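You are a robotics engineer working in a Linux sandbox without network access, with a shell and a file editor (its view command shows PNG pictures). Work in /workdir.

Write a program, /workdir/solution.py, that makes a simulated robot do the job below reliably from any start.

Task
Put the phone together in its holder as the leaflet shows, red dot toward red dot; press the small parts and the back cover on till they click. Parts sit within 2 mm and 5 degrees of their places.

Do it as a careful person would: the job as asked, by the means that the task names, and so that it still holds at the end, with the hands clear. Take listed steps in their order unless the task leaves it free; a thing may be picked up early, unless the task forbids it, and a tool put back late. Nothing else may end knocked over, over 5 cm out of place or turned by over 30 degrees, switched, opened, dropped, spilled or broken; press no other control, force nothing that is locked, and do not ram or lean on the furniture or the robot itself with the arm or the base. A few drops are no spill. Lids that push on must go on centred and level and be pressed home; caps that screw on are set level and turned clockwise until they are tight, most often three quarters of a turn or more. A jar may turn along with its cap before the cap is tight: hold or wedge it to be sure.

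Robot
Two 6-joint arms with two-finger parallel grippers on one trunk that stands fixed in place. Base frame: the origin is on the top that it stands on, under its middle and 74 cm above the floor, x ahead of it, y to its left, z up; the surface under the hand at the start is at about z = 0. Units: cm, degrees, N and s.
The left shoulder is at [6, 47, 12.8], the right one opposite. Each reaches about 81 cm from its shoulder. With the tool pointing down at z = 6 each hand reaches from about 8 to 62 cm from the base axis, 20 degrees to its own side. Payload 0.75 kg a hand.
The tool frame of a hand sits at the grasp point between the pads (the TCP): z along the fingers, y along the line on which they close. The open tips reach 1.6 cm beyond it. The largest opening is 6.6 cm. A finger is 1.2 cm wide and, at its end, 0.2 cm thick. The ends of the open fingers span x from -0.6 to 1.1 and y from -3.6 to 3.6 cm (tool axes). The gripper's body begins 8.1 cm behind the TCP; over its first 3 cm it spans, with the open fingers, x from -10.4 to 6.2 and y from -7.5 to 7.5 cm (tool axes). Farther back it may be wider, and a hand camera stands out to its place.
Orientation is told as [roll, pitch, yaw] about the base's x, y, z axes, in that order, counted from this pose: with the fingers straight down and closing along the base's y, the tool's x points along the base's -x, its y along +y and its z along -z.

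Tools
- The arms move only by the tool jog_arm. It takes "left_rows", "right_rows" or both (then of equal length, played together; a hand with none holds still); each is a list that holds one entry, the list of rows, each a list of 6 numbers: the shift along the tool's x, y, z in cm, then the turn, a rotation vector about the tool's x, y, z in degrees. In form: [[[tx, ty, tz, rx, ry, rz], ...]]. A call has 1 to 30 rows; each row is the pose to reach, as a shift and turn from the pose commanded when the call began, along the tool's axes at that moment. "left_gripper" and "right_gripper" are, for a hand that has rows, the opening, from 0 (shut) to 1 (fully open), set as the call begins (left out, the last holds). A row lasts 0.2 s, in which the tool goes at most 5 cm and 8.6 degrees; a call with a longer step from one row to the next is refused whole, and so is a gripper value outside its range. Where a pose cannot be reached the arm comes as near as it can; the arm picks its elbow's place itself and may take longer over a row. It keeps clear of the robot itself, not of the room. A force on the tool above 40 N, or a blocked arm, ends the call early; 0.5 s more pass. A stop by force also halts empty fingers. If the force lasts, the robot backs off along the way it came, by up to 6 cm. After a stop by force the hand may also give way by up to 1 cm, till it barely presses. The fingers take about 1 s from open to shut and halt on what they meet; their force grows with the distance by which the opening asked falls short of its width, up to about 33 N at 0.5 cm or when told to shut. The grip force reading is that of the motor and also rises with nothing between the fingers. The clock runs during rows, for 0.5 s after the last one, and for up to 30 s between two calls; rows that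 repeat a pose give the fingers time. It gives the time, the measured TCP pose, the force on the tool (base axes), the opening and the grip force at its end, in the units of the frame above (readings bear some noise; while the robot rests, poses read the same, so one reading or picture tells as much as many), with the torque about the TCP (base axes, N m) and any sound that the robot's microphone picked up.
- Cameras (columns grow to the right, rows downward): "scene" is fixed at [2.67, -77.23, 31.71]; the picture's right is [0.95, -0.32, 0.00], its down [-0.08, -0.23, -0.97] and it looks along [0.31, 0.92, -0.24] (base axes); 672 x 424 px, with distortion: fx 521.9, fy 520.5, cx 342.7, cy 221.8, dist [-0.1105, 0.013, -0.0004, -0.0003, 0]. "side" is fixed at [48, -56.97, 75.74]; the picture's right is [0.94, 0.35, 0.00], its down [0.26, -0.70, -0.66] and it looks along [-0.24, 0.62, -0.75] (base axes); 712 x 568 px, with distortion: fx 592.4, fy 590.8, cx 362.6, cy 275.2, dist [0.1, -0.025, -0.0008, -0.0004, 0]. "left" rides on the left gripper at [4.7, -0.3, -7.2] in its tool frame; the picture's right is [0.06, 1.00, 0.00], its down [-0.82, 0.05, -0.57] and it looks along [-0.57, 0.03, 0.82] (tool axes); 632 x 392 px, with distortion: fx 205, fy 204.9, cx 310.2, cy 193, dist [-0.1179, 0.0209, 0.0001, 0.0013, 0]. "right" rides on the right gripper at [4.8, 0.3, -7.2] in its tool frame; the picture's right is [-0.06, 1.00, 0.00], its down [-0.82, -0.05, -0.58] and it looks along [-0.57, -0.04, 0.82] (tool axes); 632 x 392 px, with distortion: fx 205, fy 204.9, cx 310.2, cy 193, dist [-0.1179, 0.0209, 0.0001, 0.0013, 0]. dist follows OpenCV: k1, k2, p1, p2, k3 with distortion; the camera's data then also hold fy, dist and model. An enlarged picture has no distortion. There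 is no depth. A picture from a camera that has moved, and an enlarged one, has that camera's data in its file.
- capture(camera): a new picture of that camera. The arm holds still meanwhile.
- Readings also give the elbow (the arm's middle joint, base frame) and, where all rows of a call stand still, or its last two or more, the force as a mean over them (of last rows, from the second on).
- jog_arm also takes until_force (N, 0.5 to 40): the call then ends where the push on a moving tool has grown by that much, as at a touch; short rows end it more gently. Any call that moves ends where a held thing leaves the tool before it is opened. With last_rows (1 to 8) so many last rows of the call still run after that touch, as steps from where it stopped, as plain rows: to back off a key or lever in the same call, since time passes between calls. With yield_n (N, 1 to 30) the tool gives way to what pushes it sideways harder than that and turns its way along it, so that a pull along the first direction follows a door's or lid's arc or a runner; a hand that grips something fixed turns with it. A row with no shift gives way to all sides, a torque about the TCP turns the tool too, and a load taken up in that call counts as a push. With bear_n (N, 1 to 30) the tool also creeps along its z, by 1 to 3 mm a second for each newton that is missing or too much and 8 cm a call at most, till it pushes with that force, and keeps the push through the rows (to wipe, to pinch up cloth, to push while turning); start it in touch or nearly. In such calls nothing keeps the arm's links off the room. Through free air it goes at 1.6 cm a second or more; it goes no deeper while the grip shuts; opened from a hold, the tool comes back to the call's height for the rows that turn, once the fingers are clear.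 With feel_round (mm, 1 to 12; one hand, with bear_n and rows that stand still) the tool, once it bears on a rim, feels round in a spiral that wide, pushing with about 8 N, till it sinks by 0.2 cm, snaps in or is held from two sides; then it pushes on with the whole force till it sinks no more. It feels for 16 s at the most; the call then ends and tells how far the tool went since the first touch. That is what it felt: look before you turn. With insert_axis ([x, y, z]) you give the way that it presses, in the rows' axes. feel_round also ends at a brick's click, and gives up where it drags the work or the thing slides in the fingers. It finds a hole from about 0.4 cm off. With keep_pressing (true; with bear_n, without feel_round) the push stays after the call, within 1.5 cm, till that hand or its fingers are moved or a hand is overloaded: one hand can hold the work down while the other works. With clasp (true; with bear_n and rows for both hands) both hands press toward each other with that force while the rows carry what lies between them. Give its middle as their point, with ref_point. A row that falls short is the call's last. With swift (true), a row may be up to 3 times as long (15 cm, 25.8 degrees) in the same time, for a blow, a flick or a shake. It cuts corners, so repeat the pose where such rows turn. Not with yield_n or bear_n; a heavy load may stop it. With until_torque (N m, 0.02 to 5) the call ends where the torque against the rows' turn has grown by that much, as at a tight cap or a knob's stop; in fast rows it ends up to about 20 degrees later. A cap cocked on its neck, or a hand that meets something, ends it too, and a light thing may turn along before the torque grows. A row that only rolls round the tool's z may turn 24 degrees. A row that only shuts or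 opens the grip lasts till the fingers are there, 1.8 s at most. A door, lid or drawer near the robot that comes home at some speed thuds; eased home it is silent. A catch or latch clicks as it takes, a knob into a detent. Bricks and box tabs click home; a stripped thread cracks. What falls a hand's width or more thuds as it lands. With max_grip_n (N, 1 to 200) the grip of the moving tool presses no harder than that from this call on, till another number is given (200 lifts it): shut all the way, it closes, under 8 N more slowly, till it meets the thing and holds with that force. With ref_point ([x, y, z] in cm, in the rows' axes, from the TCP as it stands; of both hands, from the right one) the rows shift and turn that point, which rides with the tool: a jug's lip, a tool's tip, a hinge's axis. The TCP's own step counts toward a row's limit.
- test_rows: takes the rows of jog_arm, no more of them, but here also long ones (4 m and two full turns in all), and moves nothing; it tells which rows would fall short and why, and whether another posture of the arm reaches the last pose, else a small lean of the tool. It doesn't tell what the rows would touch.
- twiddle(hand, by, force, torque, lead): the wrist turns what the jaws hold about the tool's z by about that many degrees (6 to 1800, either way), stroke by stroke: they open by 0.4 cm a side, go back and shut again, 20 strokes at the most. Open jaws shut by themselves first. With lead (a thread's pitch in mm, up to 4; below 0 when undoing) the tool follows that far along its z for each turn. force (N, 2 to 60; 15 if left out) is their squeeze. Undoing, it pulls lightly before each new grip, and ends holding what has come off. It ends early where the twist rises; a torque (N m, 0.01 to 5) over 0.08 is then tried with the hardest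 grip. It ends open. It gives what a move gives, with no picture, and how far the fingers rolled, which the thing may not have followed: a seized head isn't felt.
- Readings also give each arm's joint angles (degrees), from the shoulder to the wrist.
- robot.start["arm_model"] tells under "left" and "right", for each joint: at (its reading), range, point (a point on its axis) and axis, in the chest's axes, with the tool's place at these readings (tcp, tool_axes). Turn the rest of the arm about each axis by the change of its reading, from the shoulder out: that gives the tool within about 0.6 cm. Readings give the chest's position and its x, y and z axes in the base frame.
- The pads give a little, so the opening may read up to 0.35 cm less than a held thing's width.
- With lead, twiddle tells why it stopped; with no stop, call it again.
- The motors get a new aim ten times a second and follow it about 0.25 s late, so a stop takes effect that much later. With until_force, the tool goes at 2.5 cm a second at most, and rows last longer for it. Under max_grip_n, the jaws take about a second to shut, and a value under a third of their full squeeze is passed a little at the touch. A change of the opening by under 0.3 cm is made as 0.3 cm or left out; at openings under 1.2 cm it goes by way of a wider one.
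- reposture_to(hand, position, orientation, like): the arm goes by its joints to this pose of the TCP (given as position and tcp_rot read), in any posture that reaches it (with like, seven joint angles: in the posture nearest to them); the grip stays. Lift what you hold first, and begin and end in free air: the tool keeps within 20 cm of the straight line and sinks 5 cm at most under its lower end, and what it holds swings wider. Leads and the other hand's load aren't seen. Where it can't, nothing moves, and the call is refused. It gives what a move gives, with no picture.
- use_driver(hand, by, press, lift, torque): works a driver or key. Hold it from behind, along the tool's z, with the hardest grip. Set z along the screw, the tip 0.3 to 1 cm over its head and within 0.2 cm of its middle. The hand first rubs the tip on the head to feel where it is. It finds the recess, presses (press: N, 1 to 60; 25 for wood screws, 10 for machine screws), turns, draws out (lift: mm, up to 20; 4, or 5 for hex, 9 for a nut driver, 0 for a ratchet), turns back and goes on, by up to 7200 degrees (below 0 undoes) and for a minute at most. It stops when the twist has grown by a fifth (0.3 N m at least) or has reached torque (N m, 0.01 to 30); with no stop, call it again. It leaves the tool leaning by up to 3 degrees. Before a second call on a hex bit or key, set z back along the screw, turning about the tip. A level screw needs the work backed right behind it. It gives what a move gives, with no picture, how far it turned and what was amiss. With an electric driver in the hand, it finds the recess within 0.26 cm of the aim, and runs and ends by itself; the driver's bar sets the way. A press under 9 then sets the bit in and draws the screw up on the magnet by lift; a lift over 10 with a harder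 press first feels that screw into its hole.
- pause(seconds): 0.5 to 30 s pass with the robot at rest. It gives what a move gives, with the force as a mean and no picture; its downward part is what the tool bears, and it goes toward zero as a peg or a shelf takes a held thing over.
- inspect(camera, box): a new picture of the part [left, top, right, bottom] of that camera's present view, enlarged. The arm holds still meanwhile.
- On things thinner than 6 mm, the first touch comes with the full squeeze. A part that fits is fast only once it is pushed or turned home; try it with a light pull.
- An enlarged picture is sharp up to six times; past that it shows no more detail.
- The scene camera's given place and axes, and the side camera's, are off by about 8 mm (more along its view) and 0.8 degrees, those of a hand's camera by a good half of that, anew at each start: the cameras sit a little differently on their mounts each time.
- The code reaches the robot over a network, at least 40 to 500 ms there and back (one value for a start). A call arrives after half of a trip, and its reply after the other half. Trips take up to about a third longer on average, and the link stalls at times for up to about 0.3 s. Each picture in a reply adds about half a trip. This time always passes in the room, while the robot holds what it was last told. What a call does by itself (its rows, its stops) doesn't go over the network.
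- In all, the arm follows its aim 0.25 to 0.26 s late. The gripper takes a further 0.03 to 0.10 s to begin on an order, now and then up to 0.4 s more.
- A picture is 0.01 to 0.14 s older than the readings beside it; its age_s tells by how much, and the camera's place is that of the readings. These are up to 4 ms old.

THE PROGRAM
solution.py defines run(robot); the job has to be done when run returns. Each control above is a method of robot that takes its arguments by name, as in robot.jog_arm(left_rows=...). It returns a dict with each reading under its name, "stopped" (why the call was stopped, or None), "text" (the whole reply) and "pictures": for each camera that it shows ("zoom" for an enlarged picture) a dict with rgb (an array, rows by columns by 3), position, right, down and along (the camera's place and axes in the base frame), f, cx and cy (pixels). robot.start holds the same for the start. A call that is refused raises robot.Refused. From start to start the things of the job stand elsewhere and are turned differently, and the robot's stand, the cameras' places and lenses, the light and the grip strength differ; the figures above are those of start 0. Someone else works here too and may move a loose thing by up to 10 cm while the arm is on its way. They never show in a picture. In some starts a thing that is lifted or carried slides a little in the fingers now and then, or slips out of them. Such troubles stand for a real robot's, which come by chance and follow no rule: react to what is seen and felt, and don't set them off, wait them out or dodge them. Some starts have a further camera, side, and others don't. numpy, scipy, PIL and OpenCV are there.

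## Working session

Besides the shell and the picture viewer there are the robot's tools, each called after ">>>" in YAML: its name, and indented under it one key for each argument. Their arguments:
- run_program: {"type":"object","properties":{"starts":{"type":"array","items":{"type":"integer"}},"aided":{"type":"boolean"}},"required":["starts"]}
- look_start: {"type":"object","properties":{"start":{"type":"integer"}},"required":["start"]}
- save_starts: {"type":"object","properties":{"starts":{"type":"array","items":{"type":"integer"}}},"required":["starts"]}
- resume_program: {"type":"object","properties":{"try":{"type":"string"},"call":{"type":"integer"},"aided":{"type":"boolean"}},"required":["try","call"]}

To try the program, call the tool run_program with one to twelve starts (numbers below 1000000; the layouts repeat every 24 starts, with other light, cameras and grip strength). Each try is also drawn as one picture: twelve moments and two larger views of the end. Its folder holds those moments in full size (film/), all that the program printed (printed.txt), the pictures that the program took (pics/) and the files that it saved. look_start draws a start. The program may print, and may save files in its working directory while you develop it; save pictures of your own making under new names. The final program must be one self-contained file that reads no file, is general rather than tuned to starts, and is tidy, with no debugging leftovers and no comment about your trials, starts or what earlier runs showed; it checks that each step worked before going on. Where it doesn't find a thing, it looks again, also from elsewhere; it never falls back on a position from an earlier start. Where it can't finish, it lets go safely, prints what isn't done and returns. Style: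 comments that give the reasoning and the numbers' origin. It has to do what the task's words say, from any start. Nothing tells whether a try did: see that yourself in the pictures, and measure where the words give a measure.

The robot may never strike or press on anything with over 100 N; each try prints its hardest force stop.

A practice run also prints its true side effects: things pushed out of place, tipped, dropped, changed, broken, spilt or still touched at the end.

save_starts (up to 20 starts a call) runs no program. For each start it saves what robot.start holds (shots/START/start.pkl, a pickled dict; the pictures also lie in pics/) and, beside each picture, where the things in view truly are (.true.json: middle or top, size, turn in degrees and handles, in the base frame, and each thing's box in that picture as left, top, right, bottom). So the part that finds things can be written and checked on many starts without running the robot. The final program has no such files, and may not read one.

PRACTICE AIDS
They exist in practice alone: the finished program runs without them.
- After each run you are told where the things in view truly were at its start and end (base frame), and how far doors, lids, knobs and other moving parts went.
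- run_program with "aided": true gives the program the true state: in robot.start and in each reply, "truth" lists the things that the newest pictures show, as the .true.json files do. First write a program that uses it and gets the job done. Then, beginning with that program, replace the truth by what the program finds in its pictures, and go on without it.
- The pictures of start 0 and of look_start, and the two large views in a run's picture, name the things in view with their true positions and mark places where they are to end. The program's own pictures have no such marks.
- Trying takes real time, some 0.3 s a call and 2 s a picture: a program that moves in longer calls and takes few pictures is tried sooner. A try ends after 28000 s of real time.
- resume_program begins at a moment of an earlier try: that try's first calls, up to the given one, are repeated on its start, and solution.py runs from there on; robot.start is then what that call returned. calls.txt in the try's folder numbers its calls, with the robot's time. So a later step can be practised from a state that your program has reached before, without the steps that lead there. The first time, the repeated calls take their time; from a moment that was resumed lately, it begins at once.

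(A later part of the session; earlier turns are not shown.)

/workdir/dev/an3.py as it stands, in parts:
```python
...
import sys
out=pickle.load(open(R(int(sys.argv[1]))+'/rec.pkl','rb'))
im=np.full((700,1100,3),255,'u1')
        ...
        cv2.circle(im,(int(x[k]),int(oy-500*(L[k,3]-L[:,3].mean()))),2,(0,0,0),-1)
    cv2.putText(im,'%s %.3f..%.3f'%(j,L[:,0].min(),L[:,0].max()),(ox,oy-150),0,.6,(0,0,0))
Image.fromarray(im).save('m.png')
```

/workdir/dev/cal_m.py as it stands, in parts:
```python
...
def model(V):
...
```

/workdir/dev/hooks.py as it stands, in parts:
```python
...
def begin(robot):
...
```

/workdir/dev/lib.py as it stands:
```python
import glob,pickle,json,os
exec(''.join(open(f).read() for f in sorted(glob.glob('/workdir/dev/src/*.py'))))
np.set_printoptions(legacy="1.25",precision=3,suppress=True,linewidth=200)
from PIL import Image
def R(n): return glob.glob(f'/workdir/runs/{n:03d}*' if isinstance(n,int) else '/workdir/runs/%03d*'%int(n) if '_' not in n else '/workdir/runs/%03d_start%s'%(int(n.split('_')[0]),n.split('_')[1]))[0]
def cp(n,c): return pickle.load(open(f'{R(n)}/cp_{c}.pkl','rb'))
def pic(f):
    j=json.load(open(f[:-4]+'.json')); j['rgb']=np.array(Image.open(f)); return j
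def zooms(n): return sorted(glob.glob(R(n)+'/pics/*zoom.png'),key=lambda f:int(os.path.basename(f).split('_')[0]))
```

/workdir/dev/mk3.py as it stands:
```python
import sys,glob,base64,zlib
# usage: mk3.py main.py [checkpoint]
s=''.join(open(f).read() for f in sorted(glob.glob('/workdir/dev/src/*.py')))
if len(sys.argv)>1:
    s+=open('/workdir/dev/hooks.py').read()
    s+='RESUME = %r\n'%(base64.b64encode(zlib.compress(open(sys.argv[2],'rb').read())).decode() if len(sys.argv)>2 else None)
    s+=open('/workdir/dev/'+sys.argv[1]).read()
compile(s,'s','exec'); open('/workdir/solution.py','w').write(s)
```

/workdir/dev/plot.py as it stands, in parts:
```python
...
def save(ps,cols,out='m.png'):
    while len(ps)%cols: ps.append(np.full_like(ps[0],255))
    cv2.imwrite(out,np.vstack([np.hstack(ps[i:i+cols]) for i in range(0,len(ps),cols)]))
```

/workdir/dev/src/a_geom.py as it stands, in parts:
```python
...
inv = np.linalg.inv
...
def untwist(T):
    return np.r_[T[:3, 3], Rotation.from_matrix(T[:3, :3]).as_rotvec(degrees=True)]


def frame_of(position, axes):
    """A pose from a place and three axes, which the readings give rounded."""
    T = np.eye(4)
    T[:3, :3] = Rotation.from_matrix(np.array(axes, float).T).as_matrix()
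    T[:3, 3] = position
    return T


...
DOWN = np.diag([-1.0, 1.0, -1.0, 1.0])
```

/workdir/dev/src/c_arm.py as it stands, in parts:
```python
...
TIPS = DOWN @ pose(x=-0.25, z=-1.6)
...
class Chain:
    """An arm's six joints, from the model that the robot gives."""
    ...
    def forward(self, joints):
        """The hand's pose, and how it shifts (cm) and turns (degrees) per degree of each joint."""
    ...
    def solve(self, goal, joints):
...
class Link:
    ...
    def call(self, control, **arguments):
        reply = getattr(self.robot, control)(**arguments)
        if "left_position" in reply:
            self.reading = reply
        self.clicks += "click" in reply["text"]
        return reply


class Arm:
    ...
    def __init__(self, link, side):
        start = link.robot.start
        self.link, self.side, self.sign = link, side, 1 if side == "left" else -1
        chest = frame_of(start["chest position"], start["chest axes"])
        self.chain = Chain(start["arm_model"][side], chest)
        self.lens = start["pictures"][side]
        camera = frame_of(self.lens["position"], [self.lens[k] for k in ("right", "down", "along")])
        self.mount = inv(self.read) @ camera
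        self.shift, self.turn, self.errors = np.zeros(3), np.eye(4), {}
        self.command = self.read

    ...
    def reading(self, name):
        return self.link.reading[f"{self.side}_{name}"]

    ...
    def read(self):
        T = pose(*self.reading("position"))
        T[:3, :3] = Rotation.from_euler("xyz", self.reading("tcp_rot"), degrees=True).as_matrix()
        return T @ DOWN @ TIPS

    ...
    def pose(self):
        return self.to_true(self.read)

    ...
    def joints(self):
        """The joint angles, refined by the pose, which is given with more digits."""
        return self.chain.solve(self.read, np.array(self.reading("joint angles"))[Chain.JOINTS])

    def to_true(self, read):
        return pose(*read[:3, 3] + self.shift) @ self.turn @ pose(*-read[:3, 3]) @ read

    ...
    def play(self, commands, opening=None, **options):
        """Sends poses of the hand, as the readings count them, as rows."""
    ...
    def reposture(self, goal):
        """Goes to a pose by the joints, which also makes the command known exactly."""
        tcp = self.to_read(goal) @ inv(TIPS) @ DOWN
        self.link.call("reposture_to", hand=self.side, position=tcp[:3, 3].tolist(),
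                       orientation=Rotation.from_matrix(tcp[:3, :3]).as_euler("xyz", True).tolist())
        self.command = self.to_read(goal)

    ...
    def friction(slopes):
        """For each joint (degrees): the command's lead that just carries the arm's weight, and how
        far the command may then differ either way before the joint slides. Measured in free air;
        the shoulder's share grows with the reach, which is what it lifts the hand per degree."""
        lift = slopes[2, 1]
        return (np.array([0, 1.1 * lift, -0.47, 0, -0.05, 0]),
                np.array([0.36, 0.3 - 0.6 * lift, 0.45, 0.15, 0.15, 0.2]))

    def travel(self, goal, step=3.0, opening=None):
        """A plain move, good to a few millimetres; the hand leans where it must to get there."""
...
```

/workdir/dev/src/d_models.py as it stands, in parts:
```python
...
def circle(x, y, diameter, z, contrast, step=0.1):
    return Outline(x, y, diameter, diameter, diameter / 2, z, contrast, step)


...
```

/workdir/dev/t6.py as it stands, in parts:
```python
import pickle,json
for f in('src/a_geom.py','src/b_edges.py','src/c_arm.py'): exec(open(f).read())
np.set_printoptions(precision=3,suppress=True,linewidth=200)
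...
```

View /workdir/dev/m.png

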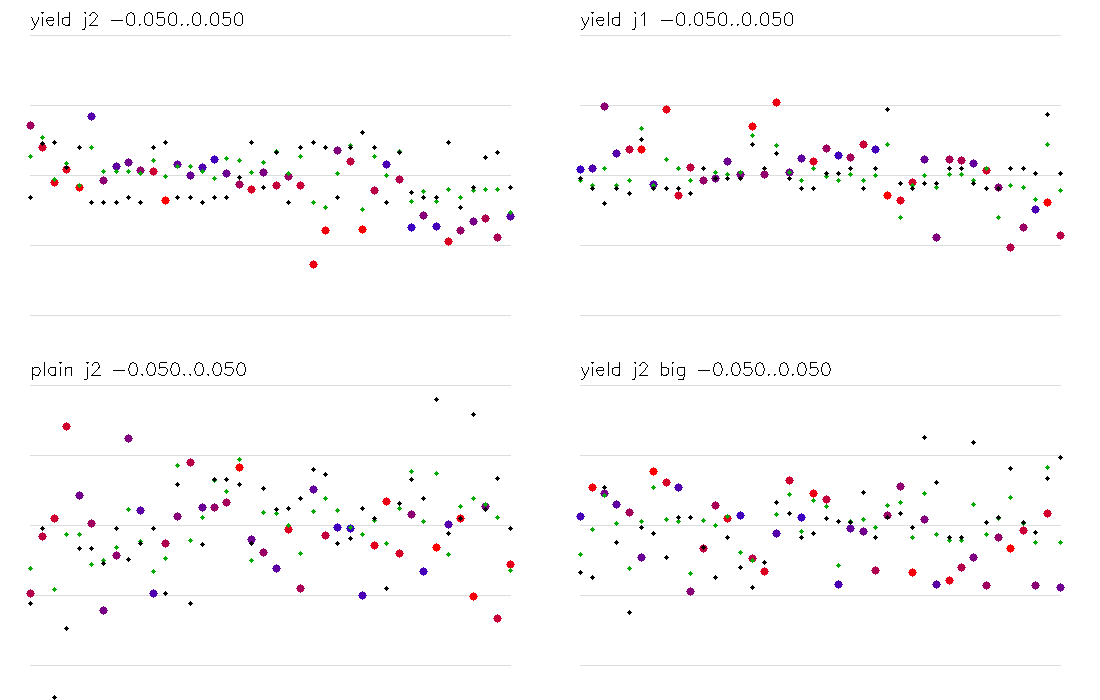

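```bash
cd /workdir/dev; cat > an4.py <<'EOF'
from lib import *
im=np.full((700,1400,3),255,'u1'); n=0
for run in (42,43):
  out=pickle.load(open(R(run)+'/rec.pkl','rb'))
  for j,L in out.items():
    L=np.array(L); A=np.c_[L[:,0]-L[:,0].mean(),L[:,1],L[:,3],np.ones(len(L))]; c=np.linalg.lstsq(A,L[:,4],rcond=None)[0]
    print(run,j,c,'res',np.std(L[:,4]-A@c).round(2),'sd F',L[:,4].std().round(2),'r,z sd',L[:,1].std().round(3),L[:,3].std().round(3))
    ox,oy=(n%4)*350+10,(n//4)*350+175; n+=1
    x=(L[:,0]-L[:,0].min())/np.ptp(L[:,0])*320+ox; y=L[:,4]-65*L[:,1]+20*L[:,3]; y-=y.mean()
    for v in (-10,-5,0,5,10): cv2.line(im,(ox,oy-v*14),(ox+320,oy-v*14),(220,220,220))
    for k in range(len(L)): cv2.circle(im,(int(x[k]),int(oy-14*y[k])),4,(255-5*k,0,5*k),-1)
    cv2.putText(im,'%s %.3f..%.3f'%(j,L[:,0].min(),L[:,0].max()),(ox,oy-150),0,.6,(0,0,0))
Image.fromarray(im).save('m.png')
EOF
python3 an4.py
```

```text
42 y [-37.002  47.472 -10.962   0.139] res 1.52 sd F 3.85 r,z sd 0.039 0.055
42 x [-16.001  45.912 -10.565  -0.   ] res 1.52 sd F 3.54 r,z sd 0.047 0.072
42 z [ 1.148 32.566 -7.23   0.113] res 1.7 sd F 2.95 r,z sd 0.077 0.063
42 rx [-0.146 45.97  15.035 34.979] res 0.78 sd F 1.73 r,z sd 0.035 0.015
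43 yield j2 [-25.81   37.962 -15.061  -8.157] res 0.93 sd F 2.3 r,z sd 0.037 0.051
43 yield j1 [-17.068  45.041 -30.014 -28.212] res 1.65 sd F 2.3 r,z sd 0.035 0.039
43 plain j2 [ -8.848  45.584 -24.997 -19.971] res 2.16 sd F 3.11 r,z sd 0.062 0.108
43 yield j2 big [-37.142  45.273 -12.932  -1.185] res 1.29 sd F 2.55 r,z sd 0.047 0.074
```

View /workdir/dev/m.png

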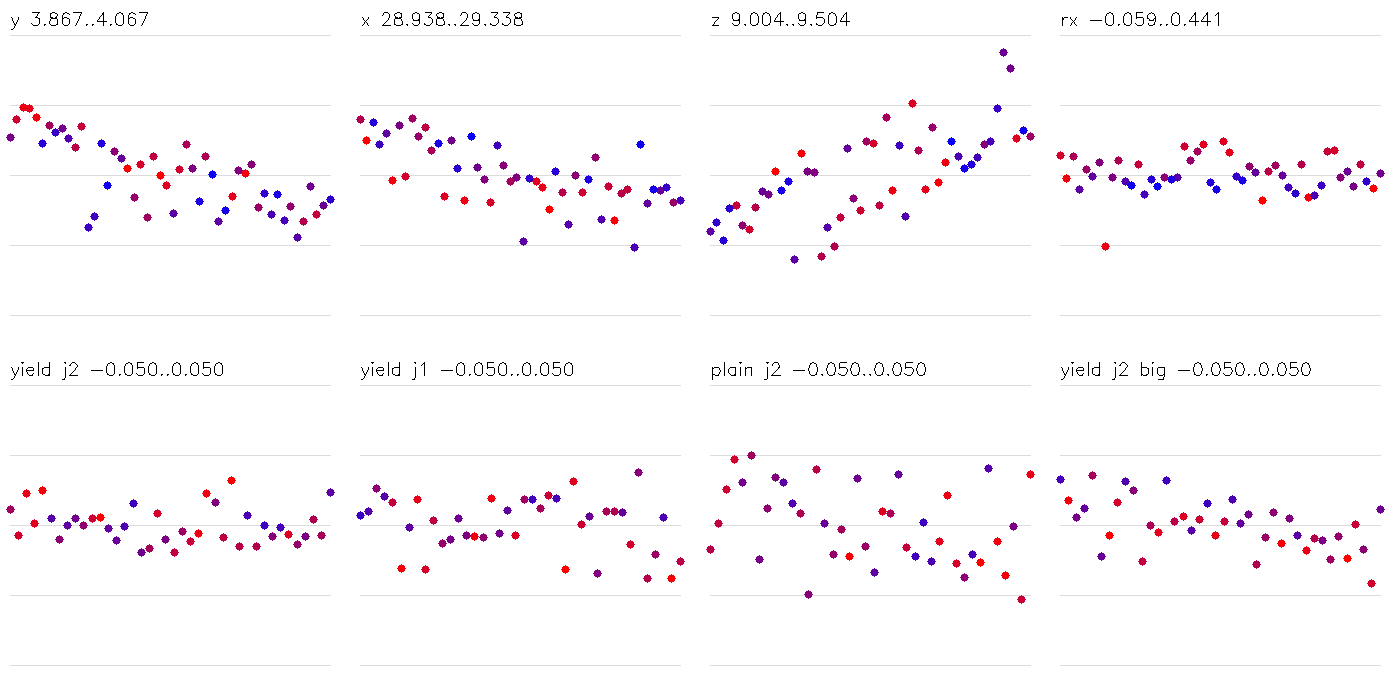

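```bash
cd /workdir/dev; cat > an4.py <<'EOF'
from lib import *
for n in (0,7):
    s=pickle.load(open(f'../shots/{n}/start.pkl','rb'))
    print(s['arm_model']['right'],s['chest position'],s['chest axes'],s['right_joint angles'],s['right_position'],s['right_tcp_rot'],s['right_elbow'])
print({k:v for k,v in s['pictures']['right'].items() if k!='rgb'})
EOF
python3 an4.py; head -c 600 ../runs/043*/calls.txt; ls ../runs/043*/
```

```text
{'at': [51.33, 12.74, 0.0, 75.89, 0.03, 92.6, 50.98], 'range': [[-175.0, 175.0], [-104.0, 70.0], [0.0, 0.0], [2.0, 178.0], [-175.0, 175.0], [-105.0, 126.0], [-175.0, 175.0]], 'point': [[6.0, -47.0, -4.8], [6.0, -47.0, 0.0], [6.0, -47.0, 0.0], [13.76, -37.3, 27.95], [26.26, -21.69, 28.43], [32.5, -13.89, 28.67], [32.36, -14.06, 18.2]], 'axis': [[0.0, 0.0, 1.0], [-0.7807, 0.6249, 0.0], [0.0, 0.0, 0.0], [-0.7807, 0.6249, 0.0], [0.6247, 0.7805, 0.024], [-0.7808, 0.6248, 0.0006], [-0.0138, -0.0164, -0.9998]], 'slides': [False, False, False, False, False, False, False], 'tcp': [32.23, -14.21, 8.7], 'tool_axes': [[-0.9999, -0.0052, 0.0131], [-0.0054, 0.9999, -0.0163], [-0.013, -0.0163, -0.9998]]} [0.03, -0.01, 12.79] [[1.0, -0.0002, 0.0], [0.0002, 1.0, 0.0], [0.0, 0.0, 1.0]] [51.3, 12.7, 0.0, 75.9, 0.0, 92.6, 51.0] [32.23, -14.21, 21.51] [-0.9, 0.8, 0.3] [13.79, -37.29, 40.81]
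{'at': [49.85, 3.87, 0.0, 80.2, -0.03, 97.07, 49.55], 'range': [[-175.0, 175.0], [-104.0, 70.0], [0.0, 0.0], [2.0, 178.0], [-175.0, 175.0], [-105.0, 126.0], [-175.0, 175.0]], 'point': [[6.0, -47.0, -4.8], [6.0, -47.0, 0.0], [6.0, -47.0, 0.0], [11.14, -40.91, 29.53], [23.96, -25.71, 31.6], [30.38, -18.1, 32.64], [30.24, -18.27, 22.16]], 'axis': [[0.0, 0.0, 1.0], [-0.7644, 0.6448, 0.0], [0.0, 0.0, 0.0], [-0.7644, 0.6448, 0.0], [0.6413, 0.7603, 0.1034], [-0.7643, 0.6448, -0.0004], [-0.0125, -0.0155, -0.9998]], 'slides': [False, False, False, False, False, False, False], 'tcp': [30.13, -18.41, 12.67], 'tool_axes': [[-0.9999, -0.0043, 0.0117], [-0.0045, 0.9999, -0.0154], [-0.0117, -0.0155, -0.9998]]} [0.0, -0.01, 12.8] [[1.0, -0.0002, 0.0], [0.0002, 1.0, 0.0], [0.0, 0.0, 1.0]] [49.9, 3.9, 0.0, 80.2, 0.0, 97.1, 49.6] [30.12, -18.42, 25.47] [-0.9, 0.7, 0.2] [11.11, -40.91, 42.31]
{'position': array([ 25.41, -18.2 ,  32.75]), 'right': array([ 0.055,  0.998, -0.017]), 'down': array([ 0.824, -0.035,  0.565]), 'along': array([ 0.564, -0.045, -0.825]), 'f': 205.0, 'cx': 310.2, 'cy': 193.0, 'fy': 204.9, 'dist': array([-0.118,  0.021,  0.   ,  0.001,  0.   ]), 'model': 'radial', 'age_s': 0.106}
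1 1.6 s reposture_to
2 3.2 s reposture_to
3 7.7 s jog_arm
4 18.5 s pause
5 19.4 s reposture_to
6 21.6 s jog_arm
7 23.7 s jog_arm
8 25.8 s jog_arm
9 27.9 s jog_arm
10 30.1 s jog_arm
11 32.2 s jog_arm
12 34.3 s jog_arm
13 36.5 s jog_arm
14 38.6 s jog_arm
15 40.7 s jog_arm
16 42.8 s jog_arm
17 45.0 s jog_arm
18 47.1 s jog_arm
19 49.2 s jog_arm
20 51.4 s jog_arm
21 53.5 s jog_arm
22 55.6 s jog_arm
23 57.8 s jog_arm
24 59.9 s jog_arm
25 62.0 s jog_arm
26 64.1 s jog_arm
27 66.2 s jog_arm
28 68.3 s jog_arm
29 70.5 s jog_arm
30 72.6 s jog_arm
31 74.7 s jog_arm
32 76.8 s jog_arm
33 79.0 s jog_arm
34 81calls.txt
film
film.png
pics
printed.txt
rec.pkl
solution.py
```

```bash
cd /workdir/dev; python3 - <<'EOF'
s=open('src/c_arm.py').read()
s=s.replace('''        chest = frame_of(start["chest position"], start["chest axes"])
        self.chain = Chain(start["arm_model"][side], chest)
''','''        model = start["arm_model"][side]
        self.chain = Chain(model, pose(*np.subtract(self.reading("position"), model["tcp"])))
''')
s=s.replace('''        return self.chain.solve(self.read, np.array(self.reading("joint angles"))[Chain.JOINTS])
''','''        joints, read = np.array(self.reading("joint angles"))[Chain.JOINTS], self.read
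        T, slopes = self.chain.forward(joints)
        miss = np.r_[read[:3, 3] - T[:3, 3], untwist(read @ inv(T))[3:]]
        # The readings scatter by 0.03 degrees for a joint, 0.01 cm and 0.05 degrees for the pose.
        noise = np.diag(np.square([0.01] * 3 + [0.05] * 3)) / 0.03 ** 2
        return joints + slopes.T @ np.linalg.solve(slopes @ slopes.T + noise, miss)
''')
open('src/c_arm.py','w').write(s)
EOF
cat > r2.py <<'EOF'
def run(robot):
    job=begin(robot); a=job.arms['right']; a.reposture(pose(28,-42,22)); job.arms['left'].reposture(pose(28,42,22))
    out={}; rng=np.random.default_rng(0)
    G=pose(28.9,2,7,66); a.travel(G)
    q0=a.joints; qc=q0+a.friction(a.chain.forward(q0)[1])[0]
    def rec(tag,c):
        d=np.array(a.reading('joint angles'))[Chain.JOINTS]
        out.setdefault(tag,[]).append(np.r_[a.joints-c,untwist(inv(a.read)@a.chain.forward(d)[0])[:3]])
    def wait(n=3):
        for k in range(n): job.link.call('pause',seconds=30)
    F=lambda q:a.chain.forward(q)[0]
    a.play([F(qc)]*2,yield_n=30); wait(); rec('first',qc); wait(); rec('first',qc)
    for k in range(6):
        qc[0]+=.2; a.play([F(qc)],yield_n=30); wait(); rec('j1 yield',qc)
    for k in range(6):
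        qc[0]-=.2; a.reposture(F(qc)); wait(); rec('j1 repost',qc)
    for k in range(4):
        a.play([F(qc+np.eye(6)[1]*.3*s) for s in (1,-1)*5+(0,)],yield_n=30); rec('dither',qc); wait(); rec('dither',qc)
    for k in range(6):
        qc[0]+=.2; a.play([F(qc)]); wait(); rec('j1 plain',qc)
    pickle.dump(out,open('rec.pkl','wb'))
EOF
python3 mk3.py r2.py; cat > an3.py <<'EOF'
from lib import *
import sys
np.set_printoptions(precision=2)
for j,L in pickle.load(open(R(int(sys.argv[1]))+'/rec.pkl','rb')).items(): print(j); print(np.array(L))
EOF
```

```text
(no output)
```

>>> run_program:
  starts: [0]

```text
start 0: the program ran to its end; ended at 2248 s after 98 calls; force stops 0; side effects: none; picture: runs/044_start0/film.png
truly, at the start (base frame, cm): phone frame middle [28.1, 29.3, 1.8], turned -79.0 degrees; main board middle [36.6, 37.7, 1.5], turned -79.0 degrees; charging board middle [33.8, -10.2, 1.6], turned -84.0 degrees; phone battery middle [25.6, -30.5, 1.6], turned -84.0 degrees; large camera middle [38.1, 30.3, 1.6], turned -79.0 degrees; small camera middle [39.1, 24.8, 1.6], turned -79.0 degrees; loudspeaker middle [32.0, -15.8, 1.6], turned -84.0 degrees; vibration motor middle [36.8, -15.3, 1.6], turned -84.0 degrees; board shield middle [37.8, -25.9, 1.4], turned -84.0 degrees; connector strip middle [33.0, -26.3, 1.3], turned -84.0 degrees; back cover middle [24.2, -16.8, 1.5], turned -84.0 degrees; blue parts board middle [30.3, -21.4, 0.7], turned -84.0 degrees; blue parts board middle [33.2, 30.4, 0.7], turned -79.0 degrees; leaflet middle [62.0, 4.0, 13.3], turned -87.0 degrees
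truly, at the end (base frame, cm): phone frame middle [28.1, 29.3, 1.8], turned -79.0 degrees; main board middle [36.6, 37.7, 1.5], turned -79.0 degrees; charging board middle [33.8, -10.2, 1.6], turned -84.0 degrees; phone battery middle [25.6, -30.5, 1.6], turned -84.0 degrees; large camera middle [38.1, 30.3, 1.6], turned -79.0 degrees; small camera middle [39.1, 24.8, 1.6], turned -79.0 degrees; loudspeaker middle [32.0, -15.8, 1.6], turned -84.0 degrees; vibration motor middle [36.8, -15.3, 1.6], turned -84.0 degrees; board shield middle [37.8, -25.9, 1.4], turned -84.0 degrees; connector strip middle [33.0, -26.3, 1.3], turned -84.0 degrees; back cover middle [24.2, -16.8, 1.5], turned -84.0 degrees; blue parts board middle [30.3, -21.4, 0.7], turned -84.0 degrees; blue parts board middle [33.2, 30.4, 0.7], turned -79.0 degrees; leaflet middle [62.0, 4.0, 13.3], turned -87.0 degrees
```

```bash
cd /workdir/dev; python3 an3.py 44
```

```text
first
[[ 0.04  1.39  0.27  0.14 -0.02  0.01 -0.   -0.06 -0.01]
 [ 0.02  1.4   0.28  0.21 -0.02  0.   -0.   -0.02 -0.  ]]
j1 yield
[[ 0.05  1.24  0.66  0.19 -0.18  0.21 -0.03  0.07  0.03]
 [ 0.19  1.35  0.4  -0.2   0.06  0.1   0.01  0.02  0.06]
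 [ 0.2   1.51  0.16 -0.2   0.14  0.21 -0.02  0.01 -0.01]
 [ 0.2   1.11  0.96 -0.09 -0.55  0.33 -0.02 -0.   -0.  ]
 [ 0.11  1.19  0.67  0.01 -0.24  0.   -0.01 -0.01 -0.01]
 [ 0.12  1.19  0.74  0.03 -0.25  0.1  -0.03 -0.02 -0.03]]
j1 repost
[[ 0.02  1.12  0.49  0.11  0.08 -0.1   0.01 -0.01  0.03]
 [-0.04  1.09  0.57  0.09 -0.01 -0.39  0.    0.06 -0.03]
 [-0.08  1.23  0.2   0.2   0.38 -0.1   0.02 -0.01  0.04]
 [-0.07  1.21  0.26  0.21  0.34 -0.2  -0.03 -0.03 -0.  ]
 [-0.02  1.21  0.38  0.1   0.16 -0.08 -0.    0.03  0.01]
 [-0.01  1.19  0.41  0.09  0.11 -0.21  0.04  0.02 -0.01]]
dither
[[-0.03  1.2   0.58 -0.01  0.28 -0.21  0.01  0.04  0.  ]
 [ 0.    1.17  0.39  0.    0.14 -0.2  -0.01  0.    0.08]
 [ 0.01  1.18  0.4   0.    0.25 -0.2   0.    0.    0.09]
 [ 0.02  1.23  0.35  0.03  0.13 -0.19 -0.04 -0.03  0.01]
 [ 0.    1.22  0.47  0.03  0.26 -0.2  -0.01 -0.01  0.01]
 [-0.02  1.14  0.56  0.02  0.02 -0.21 -0.03  0.02  0.03]
 [-0.    1.11  0.55  0.02  0.33 -0.2  -0.04  0.   -0.  ]
 [ 0.01  1.19  0.29  0.03  0.2  -0.2   0.02 -0.01 -0.01]]
j1 plain
[[-0.07  1.14  0.57  0.01 -0.05 -0.09 -0.01 -0.03  0.03]
 [-0.11  1.1   0.69  0.   -0.11  0.02  0.01  0.02  0.  ]
 [-0.1   1.21  0.35  0.01  0.14  0.23 -0.03 -0.   -0.01]
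 [-0.25  1.24  0.3   0.19  0.27 -0.19  0.01  0.07  0.05]
 [-0.1   1.11  0.57  0.2   0.15  0.09 -0.02  0.01  0.  ]
 [-0.03  1.11  0.47 -0.    0.05  0.02 -0.01  0.04 -0.  ]]
```

```bash
cd /workdir/dev; cat > r2.py <<'EOF'
def run(robot):
    job=begin(robot); a=job.arms['right']; a.reposture(pose(28,-42,22)); job.arms['left'].reposture(pose(28,42,22))
    out={}; G=pose(28.9,-5,9,66); a.travel(G); C=a.command; qc=a.chain.solve(C,a.joints)
    F=lambda q:a.chain.forward(q)[0]
    tcp=C@inv(TIPS)@DOWN; P=np.r_[tcp[:3,3],Rotation.from_matrix(tcp[:3,:3]).as_euler('xyz',True)]
    U=F(qc+[2,-3,-2,2,2,2])
    for tag,d in (('y',[0,.02,0,0,0,0]),('rx',[0,0,0,.06,0,0]),('yaw',[0,0,0,0,0,.06])):
        for x in range(28):
            a.reposture(U); p=P+x*np.array(d); job.link.call('reposture_to',hand='right',position=p[:3].tolist(),orientation=p[3:].tolist())
            out.setdefault(tag,[]).append(np.r_[p[np.argmax(d)],a.reading('position'),a.reading('tcp_rot'),a.joints])
    pickle.dump(out,open('rec.pkl','wb'))
EOF
python3 mk3.py r2.py; cat > an3.py <<'EOF'
from lib import *
import sys
for j,L in pickle.load(open(R(int(sys.argv[1]))+'/rec.pkl','rb')).items():
    L=np.array(L); print(j,L[0,:7])
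    for n,c,k in (('cmd',0,100),('x',1,100),('y',2,100),('z',3,100),('rx',4,100),('ry',5,100),('rz',6,100)): print('%3s'%n,''.join('%4d'%round(k*(v-L[0,c])) for v in L[:,c]))
EOF
```

```text
(no output)
```

>>> run_program:
  starts: [0]

```text
start 0: the program ran to its end; ended at 173 s after 171 calls; force stops 0; side effects: none; picture: runs/045_start0/film.png
truly, at the start (base frame, cm): phone frame middle [28.1, 29.3, 1.8], turned -79.0 degrees; main board middle [36.6, 37.7, 1.5], turned -79.0 degrees; charging board middle [33.8, -10.2, 1.6], turned -84.0 degrees; phone battery middle [25.6, -30.5, 1.6], turned -84.0 degrees; large camera middle [38.1, 30.3, 1.6], turned -79.0 degrees; small camera middle [39.1, 24.8, 1.6], turned -79.0 degrees; loudspeaker middle [32.0, -15.8, 1.6], turned -84.0 degrees; vibration motor middle [36.8, -15.3, 1.6], turned -84.0 degrees; board shield middle [37.8, -25.9, 1.4], turned -84.0 degrees; connector strip middle [33.0, -26.3, 1.3], turned -84.0 degrees; back cover middle [24.2, -16.8, 1.5], turned -84.0 degrees; blue parts board middle [30.3, -21.4, 0.7], turned -84.0 degrees; blue parts board middle [33.2, 30.4, 0.7], turned -79.0 degrees; leaflet middle [62.0, 4.0, 13.3], turned -87.0 degrees
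truly, at the end (base frame, cm): phone frame middle [28.1, 29.3, 1.8], turned -79.0 degrees; main board middle [36.6, 37.7, 1.5], turned -79.0 degrees; charging board middle [33.8, -10.2, 1.6], turned -84.0 degrees; phone battery middle [25.6, -30.5, 1.6], turned -84.0 degrees; large camera middle [38.1, 30.3, 1.6], turned -79.0 degrees; small camera middle [39.1, 24.8, 1.6], turned -79.0 degrees; loudspeaker middle [32.0, -15.8, 1.6], turned -84.0 degrees; vibration motor middle [36.8, -15.3, 1.6], turned -84.0 degrees; board shield middle [37.8, -25.9, 1.4], turned -84.0 degrees; connector strip middle [33.0, -26.3, 1.3], turned -84.0 degrees; back cover middle [24.2, -16.8, 1.5], turned -84.0 degrees; blue parts board middle [30.3, -21.4, 0.7], turned -84.0 degrees; blue parts board middle [33.2, 30.4, 0.7], turned -79.0 degrees; leaflet middle [62.0, 4.0, 13.3], turned -87.0 degrees
```

```bash
cd /workdir/dev; python3 an3.py 45
```

```text
y [-4.258 28.76  -4.25  10.85   0.    -0.8   66.4  ]
cmd    0   2   4   6   8  10  12  14  16  18  20  22  24  26  28  30  32  34  36  38  40  42  44  46  48  50  52  54
  x    0   2   1   2   3   6   3   1   3   3   2   1   0   1   2   0  -2   0  -3  -4  -4 -11  -3  -2  -4  -3 -12  -8
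  y    0   4   5   7  11   9  12  13  14  20  17  20  27  25  27  28  36  33  37  37  40  30  36  38  44  50  33  41
  z    0   0   3   1   0   7  -3  -2   4   3  -1   1   6  -7   0   1   1  -1   1  -5   2 -13  -5 -11 -10  -5 -24 -15
 rx    0  20   0   0  20   0 -20  20  10   0 -10  10 -10 -20  30   0 -20  20 -20   0 -20  10   0   0   0   0  10  10
 ry    0  20   0  10 -10   0  20  10   0  20   0  10 -10  30  30   0  10  10  10  10  10  60  30  40  20   0  80  40
 rz    0 -30 -10 -10  10   0   0   0   0   0 -20 -10  20   0 -10 -10 -10  20 -20   0   0 -10 -10 -10  10   0   0   0
rx [-0.174 28.79  -4.28  10.86   0.3   -0.8   66.5  ]
cmd    0   6  12  18  24  30  36  42  48  54  60  66  72  78  84  90  96 102 108 114 120 126 132 138 144 150 156 162
  x    0  -2  -3  -1  -2  -3   0   1   0   9  10   5  -3   6   4   4  -1   4   4  12   9   7   7   7   8   9  10   5
  y    0   2   3   5  -1   4   2   8   3  -1   2   3   0   5   5   5   1   3   0  -2  -2  -3   1  -2  -1  -3   1  -1
  z    0   3   0   0   1   1   3  -1   1   3  -3  -1  -2   0   4   0   5  -1  -2  -1  -1  -2  -3  -3  -2   5   1  -1
 rx    0 -30   0  10   0  10 -10  20  10  30  50  50  40  60  30  50  60  50  60  90 100  90 100 100  90 110 120 110
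 ry    0  30  30  30 -10  20   0  20  20  10  20   0  10  30  20 -10   0  30  10  10  10   0   0  10  10  20  30  10
 rz    0 -20 -30   0 -20 -30 -20 -30 -40 -30 -20 -20 -30   0 -20 -10 -30 -20  10 -20 -30 -20 -10   0 -30 -10 -30 -10
yaw [66.492 28.82  -4.25  10.86   0.2   -0.5   66.5  ]
cmd    0   6  12  18  24  30  36  42  48  54  60  66  72  78  84  90  96 102 108 114 120 126 132 138 144 150 156 162
  x    0  -2   1  -1  -2  -3  -2  -7  -5   0  -3  -3  -2  -2  -7  -3  -3  -6  -5  -2  -3  -2  -2  -3  -1  -6  -3  -4
  y    0  -1  -2   2   3   2   4   2   0   0  -1  -2  -2  -2   0   0   4   0   0   0   0   0  -1   4   4   3   1  -2
  z    0   0   2   2   3   0  -2  -4   1   4   3   1  -2  -3   5   2   0   4   3   5   1   1   2  -1   4   1  -2  -3
 rx    0 -20 -20 -10 -10 -30   0 -30  10 -30   0 -10 -10 -20 -20   0 -10 -10   0 -20 -20 -10 -20   0  10 -10   0 -20
 ry    0 -10 -20 -20 -20 -10 -20 -40 -10 -10 -10   0 -10 -20 -40 -20 -10 -30 -10 -20 -20 -30 -30 -20 -10 -20 -20 -30
 rz    0 -10 -10   0  10  20  10  30  20  30  30  60  60  80  80  70  90 100  80 120 100 110 120 140 130 140 150 140
```

```bash
cd /workdir/dev; cat > r2.py <<'EOF'
def settle2(a,goal,across,up,gain=4,cap=.6,wrist=0,wgain=1,dither=0,wait=0,mode='y',rows=1,limit=60):
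    tr=[]; last=None
    for n in range(limit):
        miss=a.miss(goal); tr.append(np.r_[miss,a.link.reading['time_s']])
        if np.hypot(*miss[:2])<across and abs(miss[2])<up: break
        size=np.linalg.norm(miss[:3]*[1,1,across/up])
        if wait and last is not None and size<last-0.004 and size<wait:
            last=size; a.play([a.command]*3); continue
        last=size
        q=a.joints; S=a.chain.forward(q)[1]; sag,band=a.friction(S)
        d=np.linalg.solve(S,miss)
        if wrist:
            d[3:5]+=np.clip(wrist*np.linalg.lstsq(S[:2,3:5],S[:2,:3]@d[:3],rcond=.1)[0],-.5,.5)
        lead=np.r_[np.clip(gain*d[:3],-cap*band[:3],cap*band[:3]),wgain*d[3:]]
        far=np.abs(d[:3])>[.15,.25,.3]
        lead[:3]=np.where(far,d[:3]+.75*band[:3]*np.sign(d[:3]),lead[:3])
        lead[1]+=dither*(-1)**n
        C=a.chain.forward(q+sag+lead)[0]
        if mode=='r': a.reposture(a.to_true(C))
        else: a.play([C]*rows,**({'yield_n':30} if mode=='y' else {}))
    return np.array(tr)
V={'base':{},'dith':dict(dither=.12),'wrist':dict(wrist=1),'wrist2':dict(wrist=1,wgain=2),'wait':dict(wrist=1,wait=.15),'repo':dict(wrist=1,mode='r'),'plain':dict(wrist=1,mode='p'),'rows5':dict(wrist=.5,rows=6)}
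def run(robot):
    job=begin(robot); a=job.arms['right']; a.reposture(pose(28,-42,22)); job.arms['left'].reposture(pose(28,42,22))
    rng=np.random.default_rng(int(abs(robot.start['right_position'][0])*100)); out={}
    for name,G in (('far',pose(28.9,3.4,6,66)),('near',pose(28.9,-5,6,66))):
        a.travel(pose(z=4)@G); a.reposture(a.command)
        for i in range(3):
            for v,k in V.items():
                H=pose(*rng.normal(0,.3,3))@G@pose(yaw=rng.normal(0,2))
                a.travel(pose(*rng.normal(0,.3,2),2)@H,1.0); a.travel(H,0.5)
                out.setdefault((name,v),[]).append(settle2(a,H,.025,.06,**k))
    pickle.dump(out,open('rec.pkl','wb'))
EOF
python3 mk3.py r2.py; cat > an3.py <<'EOF'
from lib import *
import sys
out={}
for f in glob.glob('/workdir/runs/%03d*/rec.pkl'%int(sys.argv[1])):
    for k,v in pickle.load(open(f,'rb')).items(): out.setdefault(k,[]).extend(v)
np.set_printoptions(precision=2)
for k,L in out.items():
    A=np.vstack([l[2:] for l in L]); F=np.array([l[-1] for l in L])
    print(k,'calls',sorted(len(l)-1 for l in L),'mean %.0f'%np.mean([len(l)-1 for l in L]),'t %.0f'%np.mean([l[-1,6]-l[0,6] for l in L]),'rms',np.sqrt((A[:,:6]**2).mean(0)),'z',A[:,2].mean().round(2),A[:,2].max().round(2))
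EOF
```

```text
(no output)
```

>>> run_program:
  starts: [0,2,5]

```text
start 0: the program ran to its end; ended at 2088 s after 1762 calls; force stops 0; side effects: none; picture: runs/046_start0/film.png
truly, at the start (base frame, cm): phone frame middle [28.1, 29.3, 1.8], turned -79.0 degrees; main board middle [36.6, 37.7, 1.5], turned -79.0 degrees; charging board middle [33.8, -10.2, 1.6], turned -84.0 degrees; phone battery middle [25.6, -30.5, 1.6], turned -84.0 degrees; large camera middle [38.1, 30.3, 1.6], turned -79.0 degrees; small camera middle [39.1, 24.8, 1.6], turned -79.0 degrees; loudspeaker middle [32.0, -15.8, 1.6], turned -84.0 degrees; vibration motor middle [36.8, -15.3, 1.6], turned -84.0 degrees; board shield middle [37.8, -25.9, 1.4], turned -84.0 degrees; connector strip middle [33.0, -26.3, 1.3], turned -84.0 degrees; back cover middle [24.2, -16.8, 1.5], turned -84.0 degrees; blue parts board middle [30.3, -21.4, 0.7], turned -84.0 degrees; blue parts board middle [33.2, 30.4, 0.7], turned -79.0 degrees; leaflet middle [62.0, 4.0, 13.3], turned -87.0 degrees
truly, at the end (base frame, cm): phone frame middle [28.1, 29.3, 1.8], turned -79.0 degrees; main board middle [36.6, 37.7, 1.5], turned -79.0 degrees; charging board middle [33.8, -10.2, 1.6], turned -84.0 degrees; phone battery middle [25.6, -30.5, 1.6], turned -84.0 degrees; large camera middle [38.1, 30.3, 1.6], turned -79.0 degrees; small camera middle [39.1, 24.8, 1.6], turned -79.0 degrees; loudspeaker middle [32.0, -15.8, 1.6], turned -84.0 degrees; vibration motor middle [36.8, -15.3, 1.6], turned -84.0 degrees; board shield middle [37.8, -25.9, 1.4], turned -84.0 degrees; connector strip middle [33.0, -26.3, 1.3], turned -84.0 degrees; back cover middle [24.2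, -16.8, 1.5], turned -84.0 degrees; blue parts board middle [30.3, -21.4, 0.7], turned -84.0 degrees; blue parts board middle [33.2, 30.4, 0.7], turned -79.0 degrees; leaflet middle [62.0, 4.0, 13.3], turned -87.0 degrees

start 2: the program ran to its end; ended at 1842 s after 1992 calls; force stops 0; side effects: none; picture: runs/046_start2/film.png
truly, at the start (base frame, cm): phone frame middle [26.2, 28.5, 1.8], turned -114.0 degrees; main board middle [38.0, 30.5, 1.5], turned -114.0 degrees; charging board middle [33.2, -15.9, 1.6], turned -115.0 degrees; phone battery middle [15.8, -29.3, 1.6], turned -115.0 degrees; large camera middle [35.0, 23.6, 1.6], turned -114.0 degrees; small camera middle [32.7, 18.4, 1.6], turned -114.0 degrees; loudspeaker middle [28.8, -19.8, 1.6], turned -115.0 degrees; vibration motor middle [33.1, -21.9, 1.6], turned -115.0 degrees; board shield middle [28.7, -31.5, 1.4], turned -115.0 degrees; connector strip middle [24.3, -29.5, 1.3], turned -115.0 degrees; back cover middle [21.6, -16.8, 1.5], turned -115.0 degrees; blue parts board middle [24.5, -23.8, 0.7], turned -115.0 degrees; leaflet middle [58.3, 12.4, 13.3], turned -95.0 degrees; blue parts board middle [31.0, 26.4, 0.7], turned -114.0 degrees
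truly, at the end (base frame, cm): phone frame middle [26.2, 28.5, 1.8], turned -114.0 degrees; main board middle [38.0, 30.5, 1.5], turned -114.0 degrees; charging board middle [33.2, -15.9, 1.6], turned -115.0 degrees; phone battery middle [15.8, -29.3, 1.6], turned -115.0 degrees; large camera middle [35.0, 23.6, 1.6], turned -114.0 degrees; small camera middle [32.7, 18.4, 1.6], turned -114.0 degrees; loudspeaker middle [28.8, -19.8, 1.6], turned -115.0 degrees; vibration motor middle [33.1, -21.9, 1.6], turned -115.0 degrees; board shield middle [28.7, -31.5, 1.4], turned -115.0 degrees; connector strip middle [24.3, -29.5, 1.3], turned -115.0 degrees; back cover middle [21.6, -16.8, 1.5], turned -115.0 degrees; blue parts board middle [24.5, -23.8, 0.7], turned -115.0 degrees; blue parts board middle [31.0, 26.4, 0.7], turned -114.0 degrees; leaflet middle [58.3, 12.4, 13.3], turned -95.0 degrees

start 5: the program ran to its end; ended at 2214 s after 1866 calls; force stops 0; side effects: none; picture: runs/046_start5/film.png
truly, at the start (base frame, cm): phone frame middle [22.7, 25.7, 1.8], turned -90.0 degrees; main board middle [32.6, 32.3, 1.5], turned -90.0 degrees; charging board middle [24.7, -13.7, 1.6], turned -108.0 degrees; phone battery middle [8.9, -28.9, 1.6], turned -108.0 degrees; large camera middle [32.7, 24.7, 1.6], turned -90.0 degrees; small camera middle [32.7, 19.1, 1.6], turned -90.0 degrees; loudspeaker middle [20.7, -18.0, 1.6], turned -108.0 degrees; vibration motor middle [25.3, -19.5, 1.6], turned -108.0 degrees; board shield middle [22.0, -29.6, 1.4], turned -108.0 degrees; connector strip middle [17.4, -28.1, 1.3], turned -108.0 degrees; back cover middle [13.3, -15.8, 1.5], turned -108.0 degrees; blue parts board middle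 [27.9, 25.7, 0.7], turned -90.0 degrees; leaflet middle [52.9, -9.7, 13.3], turned -83.0 degrees; blue parts board middle [16.9, -22.5, 0.7], turned -108.0 degrees
truly, at the end (base frame, cm): phone frame middle [22.7, 25.7, 1.8], turned -90.0 degrees; main board middle [32.6, 32.3, 1.5], turned -90.0 degrees; charging board middle [24.7, -13.7, 1.6], turned -108.0 degrees; phone battery middle [8.9, -28.9, 1.6], turned -108.0 degrees; large camera middle [32.7, 24.7, 1.6], turned -90.0 degrees; small camera middle [32.7, 19.1, 1.6], turned -90.0 degrees; loudspeaker middle [20.7, -18.0, 1.6], turned -108.0 degrees; vibration motor middle [25.3, -19.5, 1.6], turned -108.0 degrees; board shield middle [22.0, -29.6, 1.4], turned -108.0 degrees; connector strip middle [17.4, -28.1, 1.3], turned -108.0 degrees; back cover middle [13.3, -15.8, 1.5], turned -108.0 degrees; blue parts board middle [16.9, -22.5, 0.7], turned -108.0 degrees; leaflet middle [52.9, -9.7, 13.3], turned -83.0 degrees; blue parts board middle [27.9, 25.7, 0.7], turned -90.0 degrees
```

```bash
cd /workdir/dev; python3 an3.py 46
```

```text
('far', 'base') calls [11, 20, 28, 29, 31, 45, 49, 59, 59] mean 37 t 33 rms [0.05 0.06 0.16 0.2  0.12 0.08] z 0.1 0.59
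('far', 'dith') calls [5, 15, 22, 26, 28, 36, 36, 44, 47] mean 29 t 26 rms [0.05 0.07 0.18 0.22 0.13 0.11] z 0.11 0.59
('far', 'wrist') calls [5, 10, 17, 26, 38, 59, 59, 59, 59] mean 37 t 34 rms [0.05 0.09 0.13 0.28 0.17 0.13] z 0.08 0.5
('far', 'wrist2') calls [15, 20, 27, 39, 50, 59, 59, 59, 59] mean 43 t 40 rms [0.09 0.18 0.15 0.48 0.23 0.06] z 0.09 0.56
('far', 'wait') calls [3, 35, 41, 42, 49, 56, 59, 59, 59] mean 45 t 47 rms [0.05 0.1  0.17 0.32 0.2  0.09] z 0.13 0.48
('far', 'repo') calls [5, 24, 25, 30, 31, 56, 59, 59, 59] mean 39 t 34 rms [0.05 0.1  0.16 0.28 0.17 0.08] z 0.09 0.5
('far', 'plain') calls [0, 9, 18, 28, 59, 59, 59, 59, 59] mean 39 t 35 rms [0.05 0.09 0.16 0.24 0.16 0.09] z 0.09 0.5
('far', 'rows5') calls [4, 9, 10, 16, 19, 41, 59, 59, 59] mean 31 t 59 rms [0.04 0.08 0.15 0.22 0.13 0.08] z 0.09 0.48
('near', 'base') calls [5, 8, 30, 35, 44, 59, 59, 59, 59] mean 40 t 36 rms [0.05 0.06 0.08 0.17 0.13 0.09] z 0.06 0.25
('near', 'dith') calls [6, 16, 16, 29, 30, 32, 38, 59, 59] mean 32 t 29 rms [0.05 0.07 0.12 0.18 0.12 0.08] z 0.11 0.28
('near', 'wrist') calls [9, 24, 31, 55, 59, 59, 59, 59, 59] mean 46 t 41 rms [0.05 0.07 0.09 0.23 0.18 0.11] z 0.06 0.29
('near', 'wrist2') calls [8, 11, 18, 23, 27, 36, 59, 59, 59] mean 33 t 31 rms [0.05 0.08 0.11 0.27 0.16 0.1 ] z 0.09 0.33
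('near', 'wait') calls [4, 9, 11, 16, 32, 36, 59, 59, 59] mean 32 t 34 rms [0.05 0.09 0.11 0.35 0.16 0.14] z 0.09 0.29
('near', 'repo') calls [8, 16, 19, 19, 24, 59, 59, 59, 59] mean 36 t 33 rms [0.05 0.07 0.06 0.22 0.16 0.17] z 0.05 0.21
('near', 'plain') calls [16, 17, 18, 23, 30, 34, 58, 59, 59] mean 35 t 32 rms [0.06 0.07 0.1  0.2  0.2  0.1 ] z 0.08 0.35
('near', 'rows5') calls [3, 11, 15, 16, 19, 59, 59, 59, 59] mean 33 t 62 rms [0.04 0.05 0.08 0.14 0.15 0.11] z 0.05 0.26
```

```bash
cd /workdir/dev; cat > an4.py <<'EOF'
from lib import *
out={}
for f in sorted(glob.glob('/workdir/runs/046*/rec.pkl')):
    for k,v in pickle.load(open(f,'rb')).items(): out.setdefault(k,[]).extend(v)
im=np.full((900,1400,3),255,'u1'); u=np.array([np.cos(1.1),np.sin(1.1)])
for n,l in enumerate(out['far','base'][:8]+out['near','base'][:8]):
    ox,oy=(n%4)*350+10,(n//4)*225+130
    for v in (-.2,-.1,0,.1,.2,.3): cv2.line(im,(ox,oy-int(v*350)),(ox+320,oy-int(v*350)),(220,220,220) if v else (100,100,100))
    for y,c in ((l[:,:2]@u,(255,0,0)),(l[:,:2]@[-u[1],u[0]],(0,160,0)),(l[:,2],(0,0,255))):
        cv2.polylines(im,[np.int32(np.c_[ox+5.4*np.arange(len(y)),oy-350*y])],False,c,1,cv2.LINE_AA)
Image.fromarray(im).save('m.png')
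EOF
python3 an4.py
```

```text
(no output)
```

View /workdir/dev/m.png

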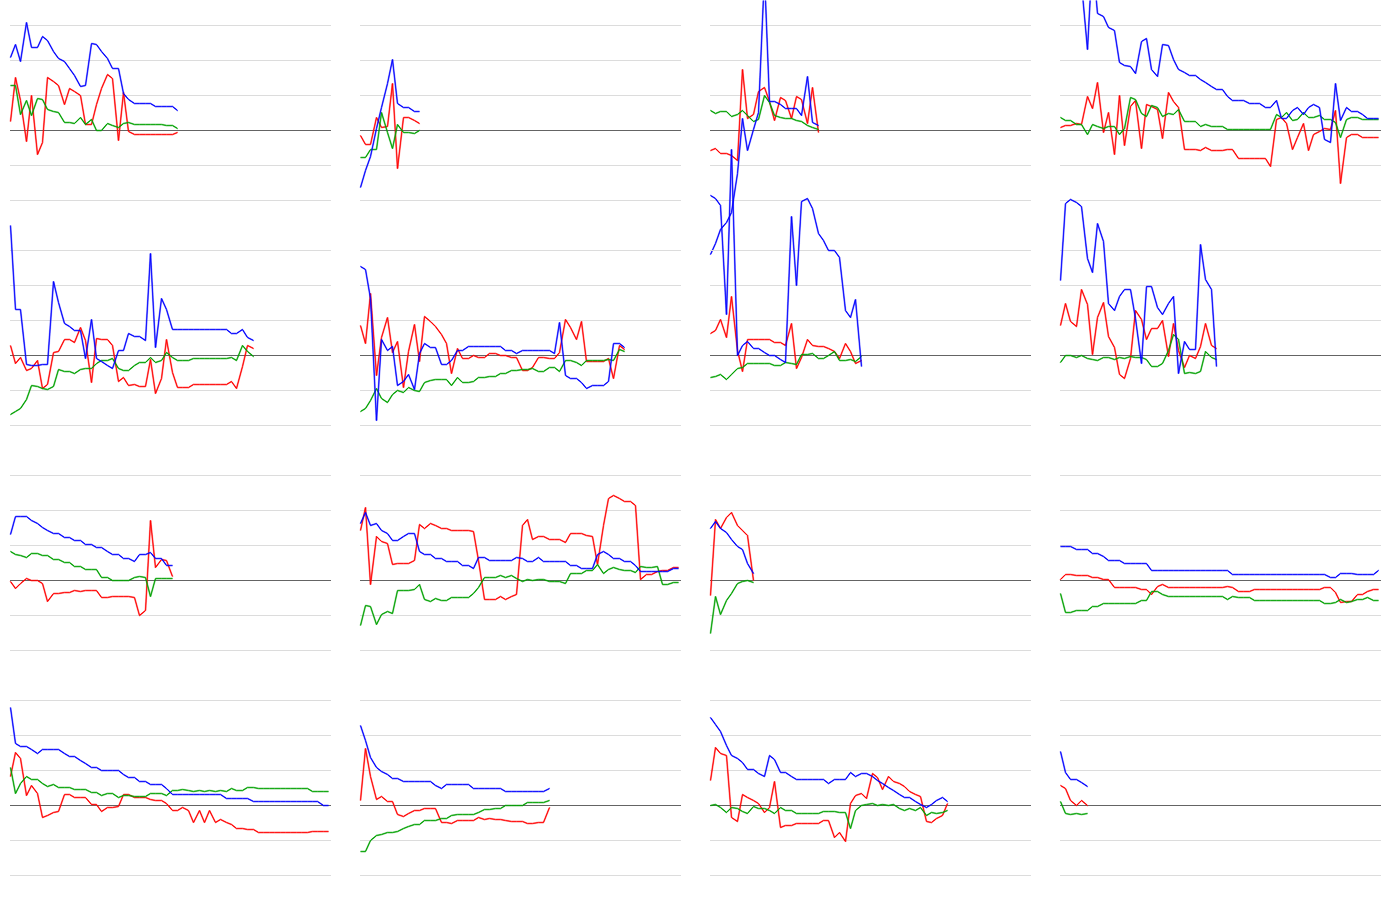

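```bash
cd /workdir/dev; cat > r2.py <<'EOF'
def run(robot):
    job=begin(robot); a=job.arms['right']; a.reposture(pose(28,-42,22)); job.arms['left'].reposture(pose(28,42,22))
    rng=np.random.default_rng(0); out={}
    for name,G in (('far',pose(28.9,3.4,6,66)),('near',pose(28.9,-5,6,66))):
        a.travel(pose(z=4)@G); a.reposture(a.command); a.travel(G); home=a.joints
        for i in range(330):
            q=a.joints; t=a.link.reading['time_s']; sag,band=a.friction(a.chain.forward(q)[1])
            lead=np.clip(.3*(home-q),-.2,.2)
            j=i%6; lead[j]=rng.uniform(-1,1)*(band[j]+.35)
            if j!=1: lead[1]+=.2*(-1)**i
            a.play([a.chain.forward(q+sag+lead)[0]],yield_n=30)
            out.setdefault(name,[]).append(np.r_[lead,a.joints-q,q,a.link.reading['time_s']-t])
    pickle.dump(out,open('rec.pkl','wb'))
EOF
python3 mk3.py r2.py; cat > an3.py <<'EOF'
from lib import *
import sys
out=pickle.load(open(R(int(sys.argv[1]))+'/rec.pkl','rb'))
im=np.full((700,1500,3),255,'u1')
for r,(k,L) in enumerate(out.items()):
    L=np.array(L); print(k,L[:,12:18].mean(0),L[:,18].mean())
    for j in range(6):
        ox,oy=j*250+125,r*350+175
        for v in np.arange(-1,1.1,.2): c=(225,225,225) if abs(v)>.01 else (100,100,100); cv2.line(im,(ox-115,oy-int(v*160)),(ox+115,oy-int(v*160)),c); cv2.line(im,(ox+int(v*105),oy-160),(ox+int(v*105),oy+160),c)
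        for i,l in enumerate(L): cv2.circle(im,(int(ox+105*l[j]),int(oy-160*l[6+j])),2,(255,0,0) if i%6==j else (0,0,200),-1)
Image.fromarray(im).save('m.png')
EOF
```

```text
(no output)
```

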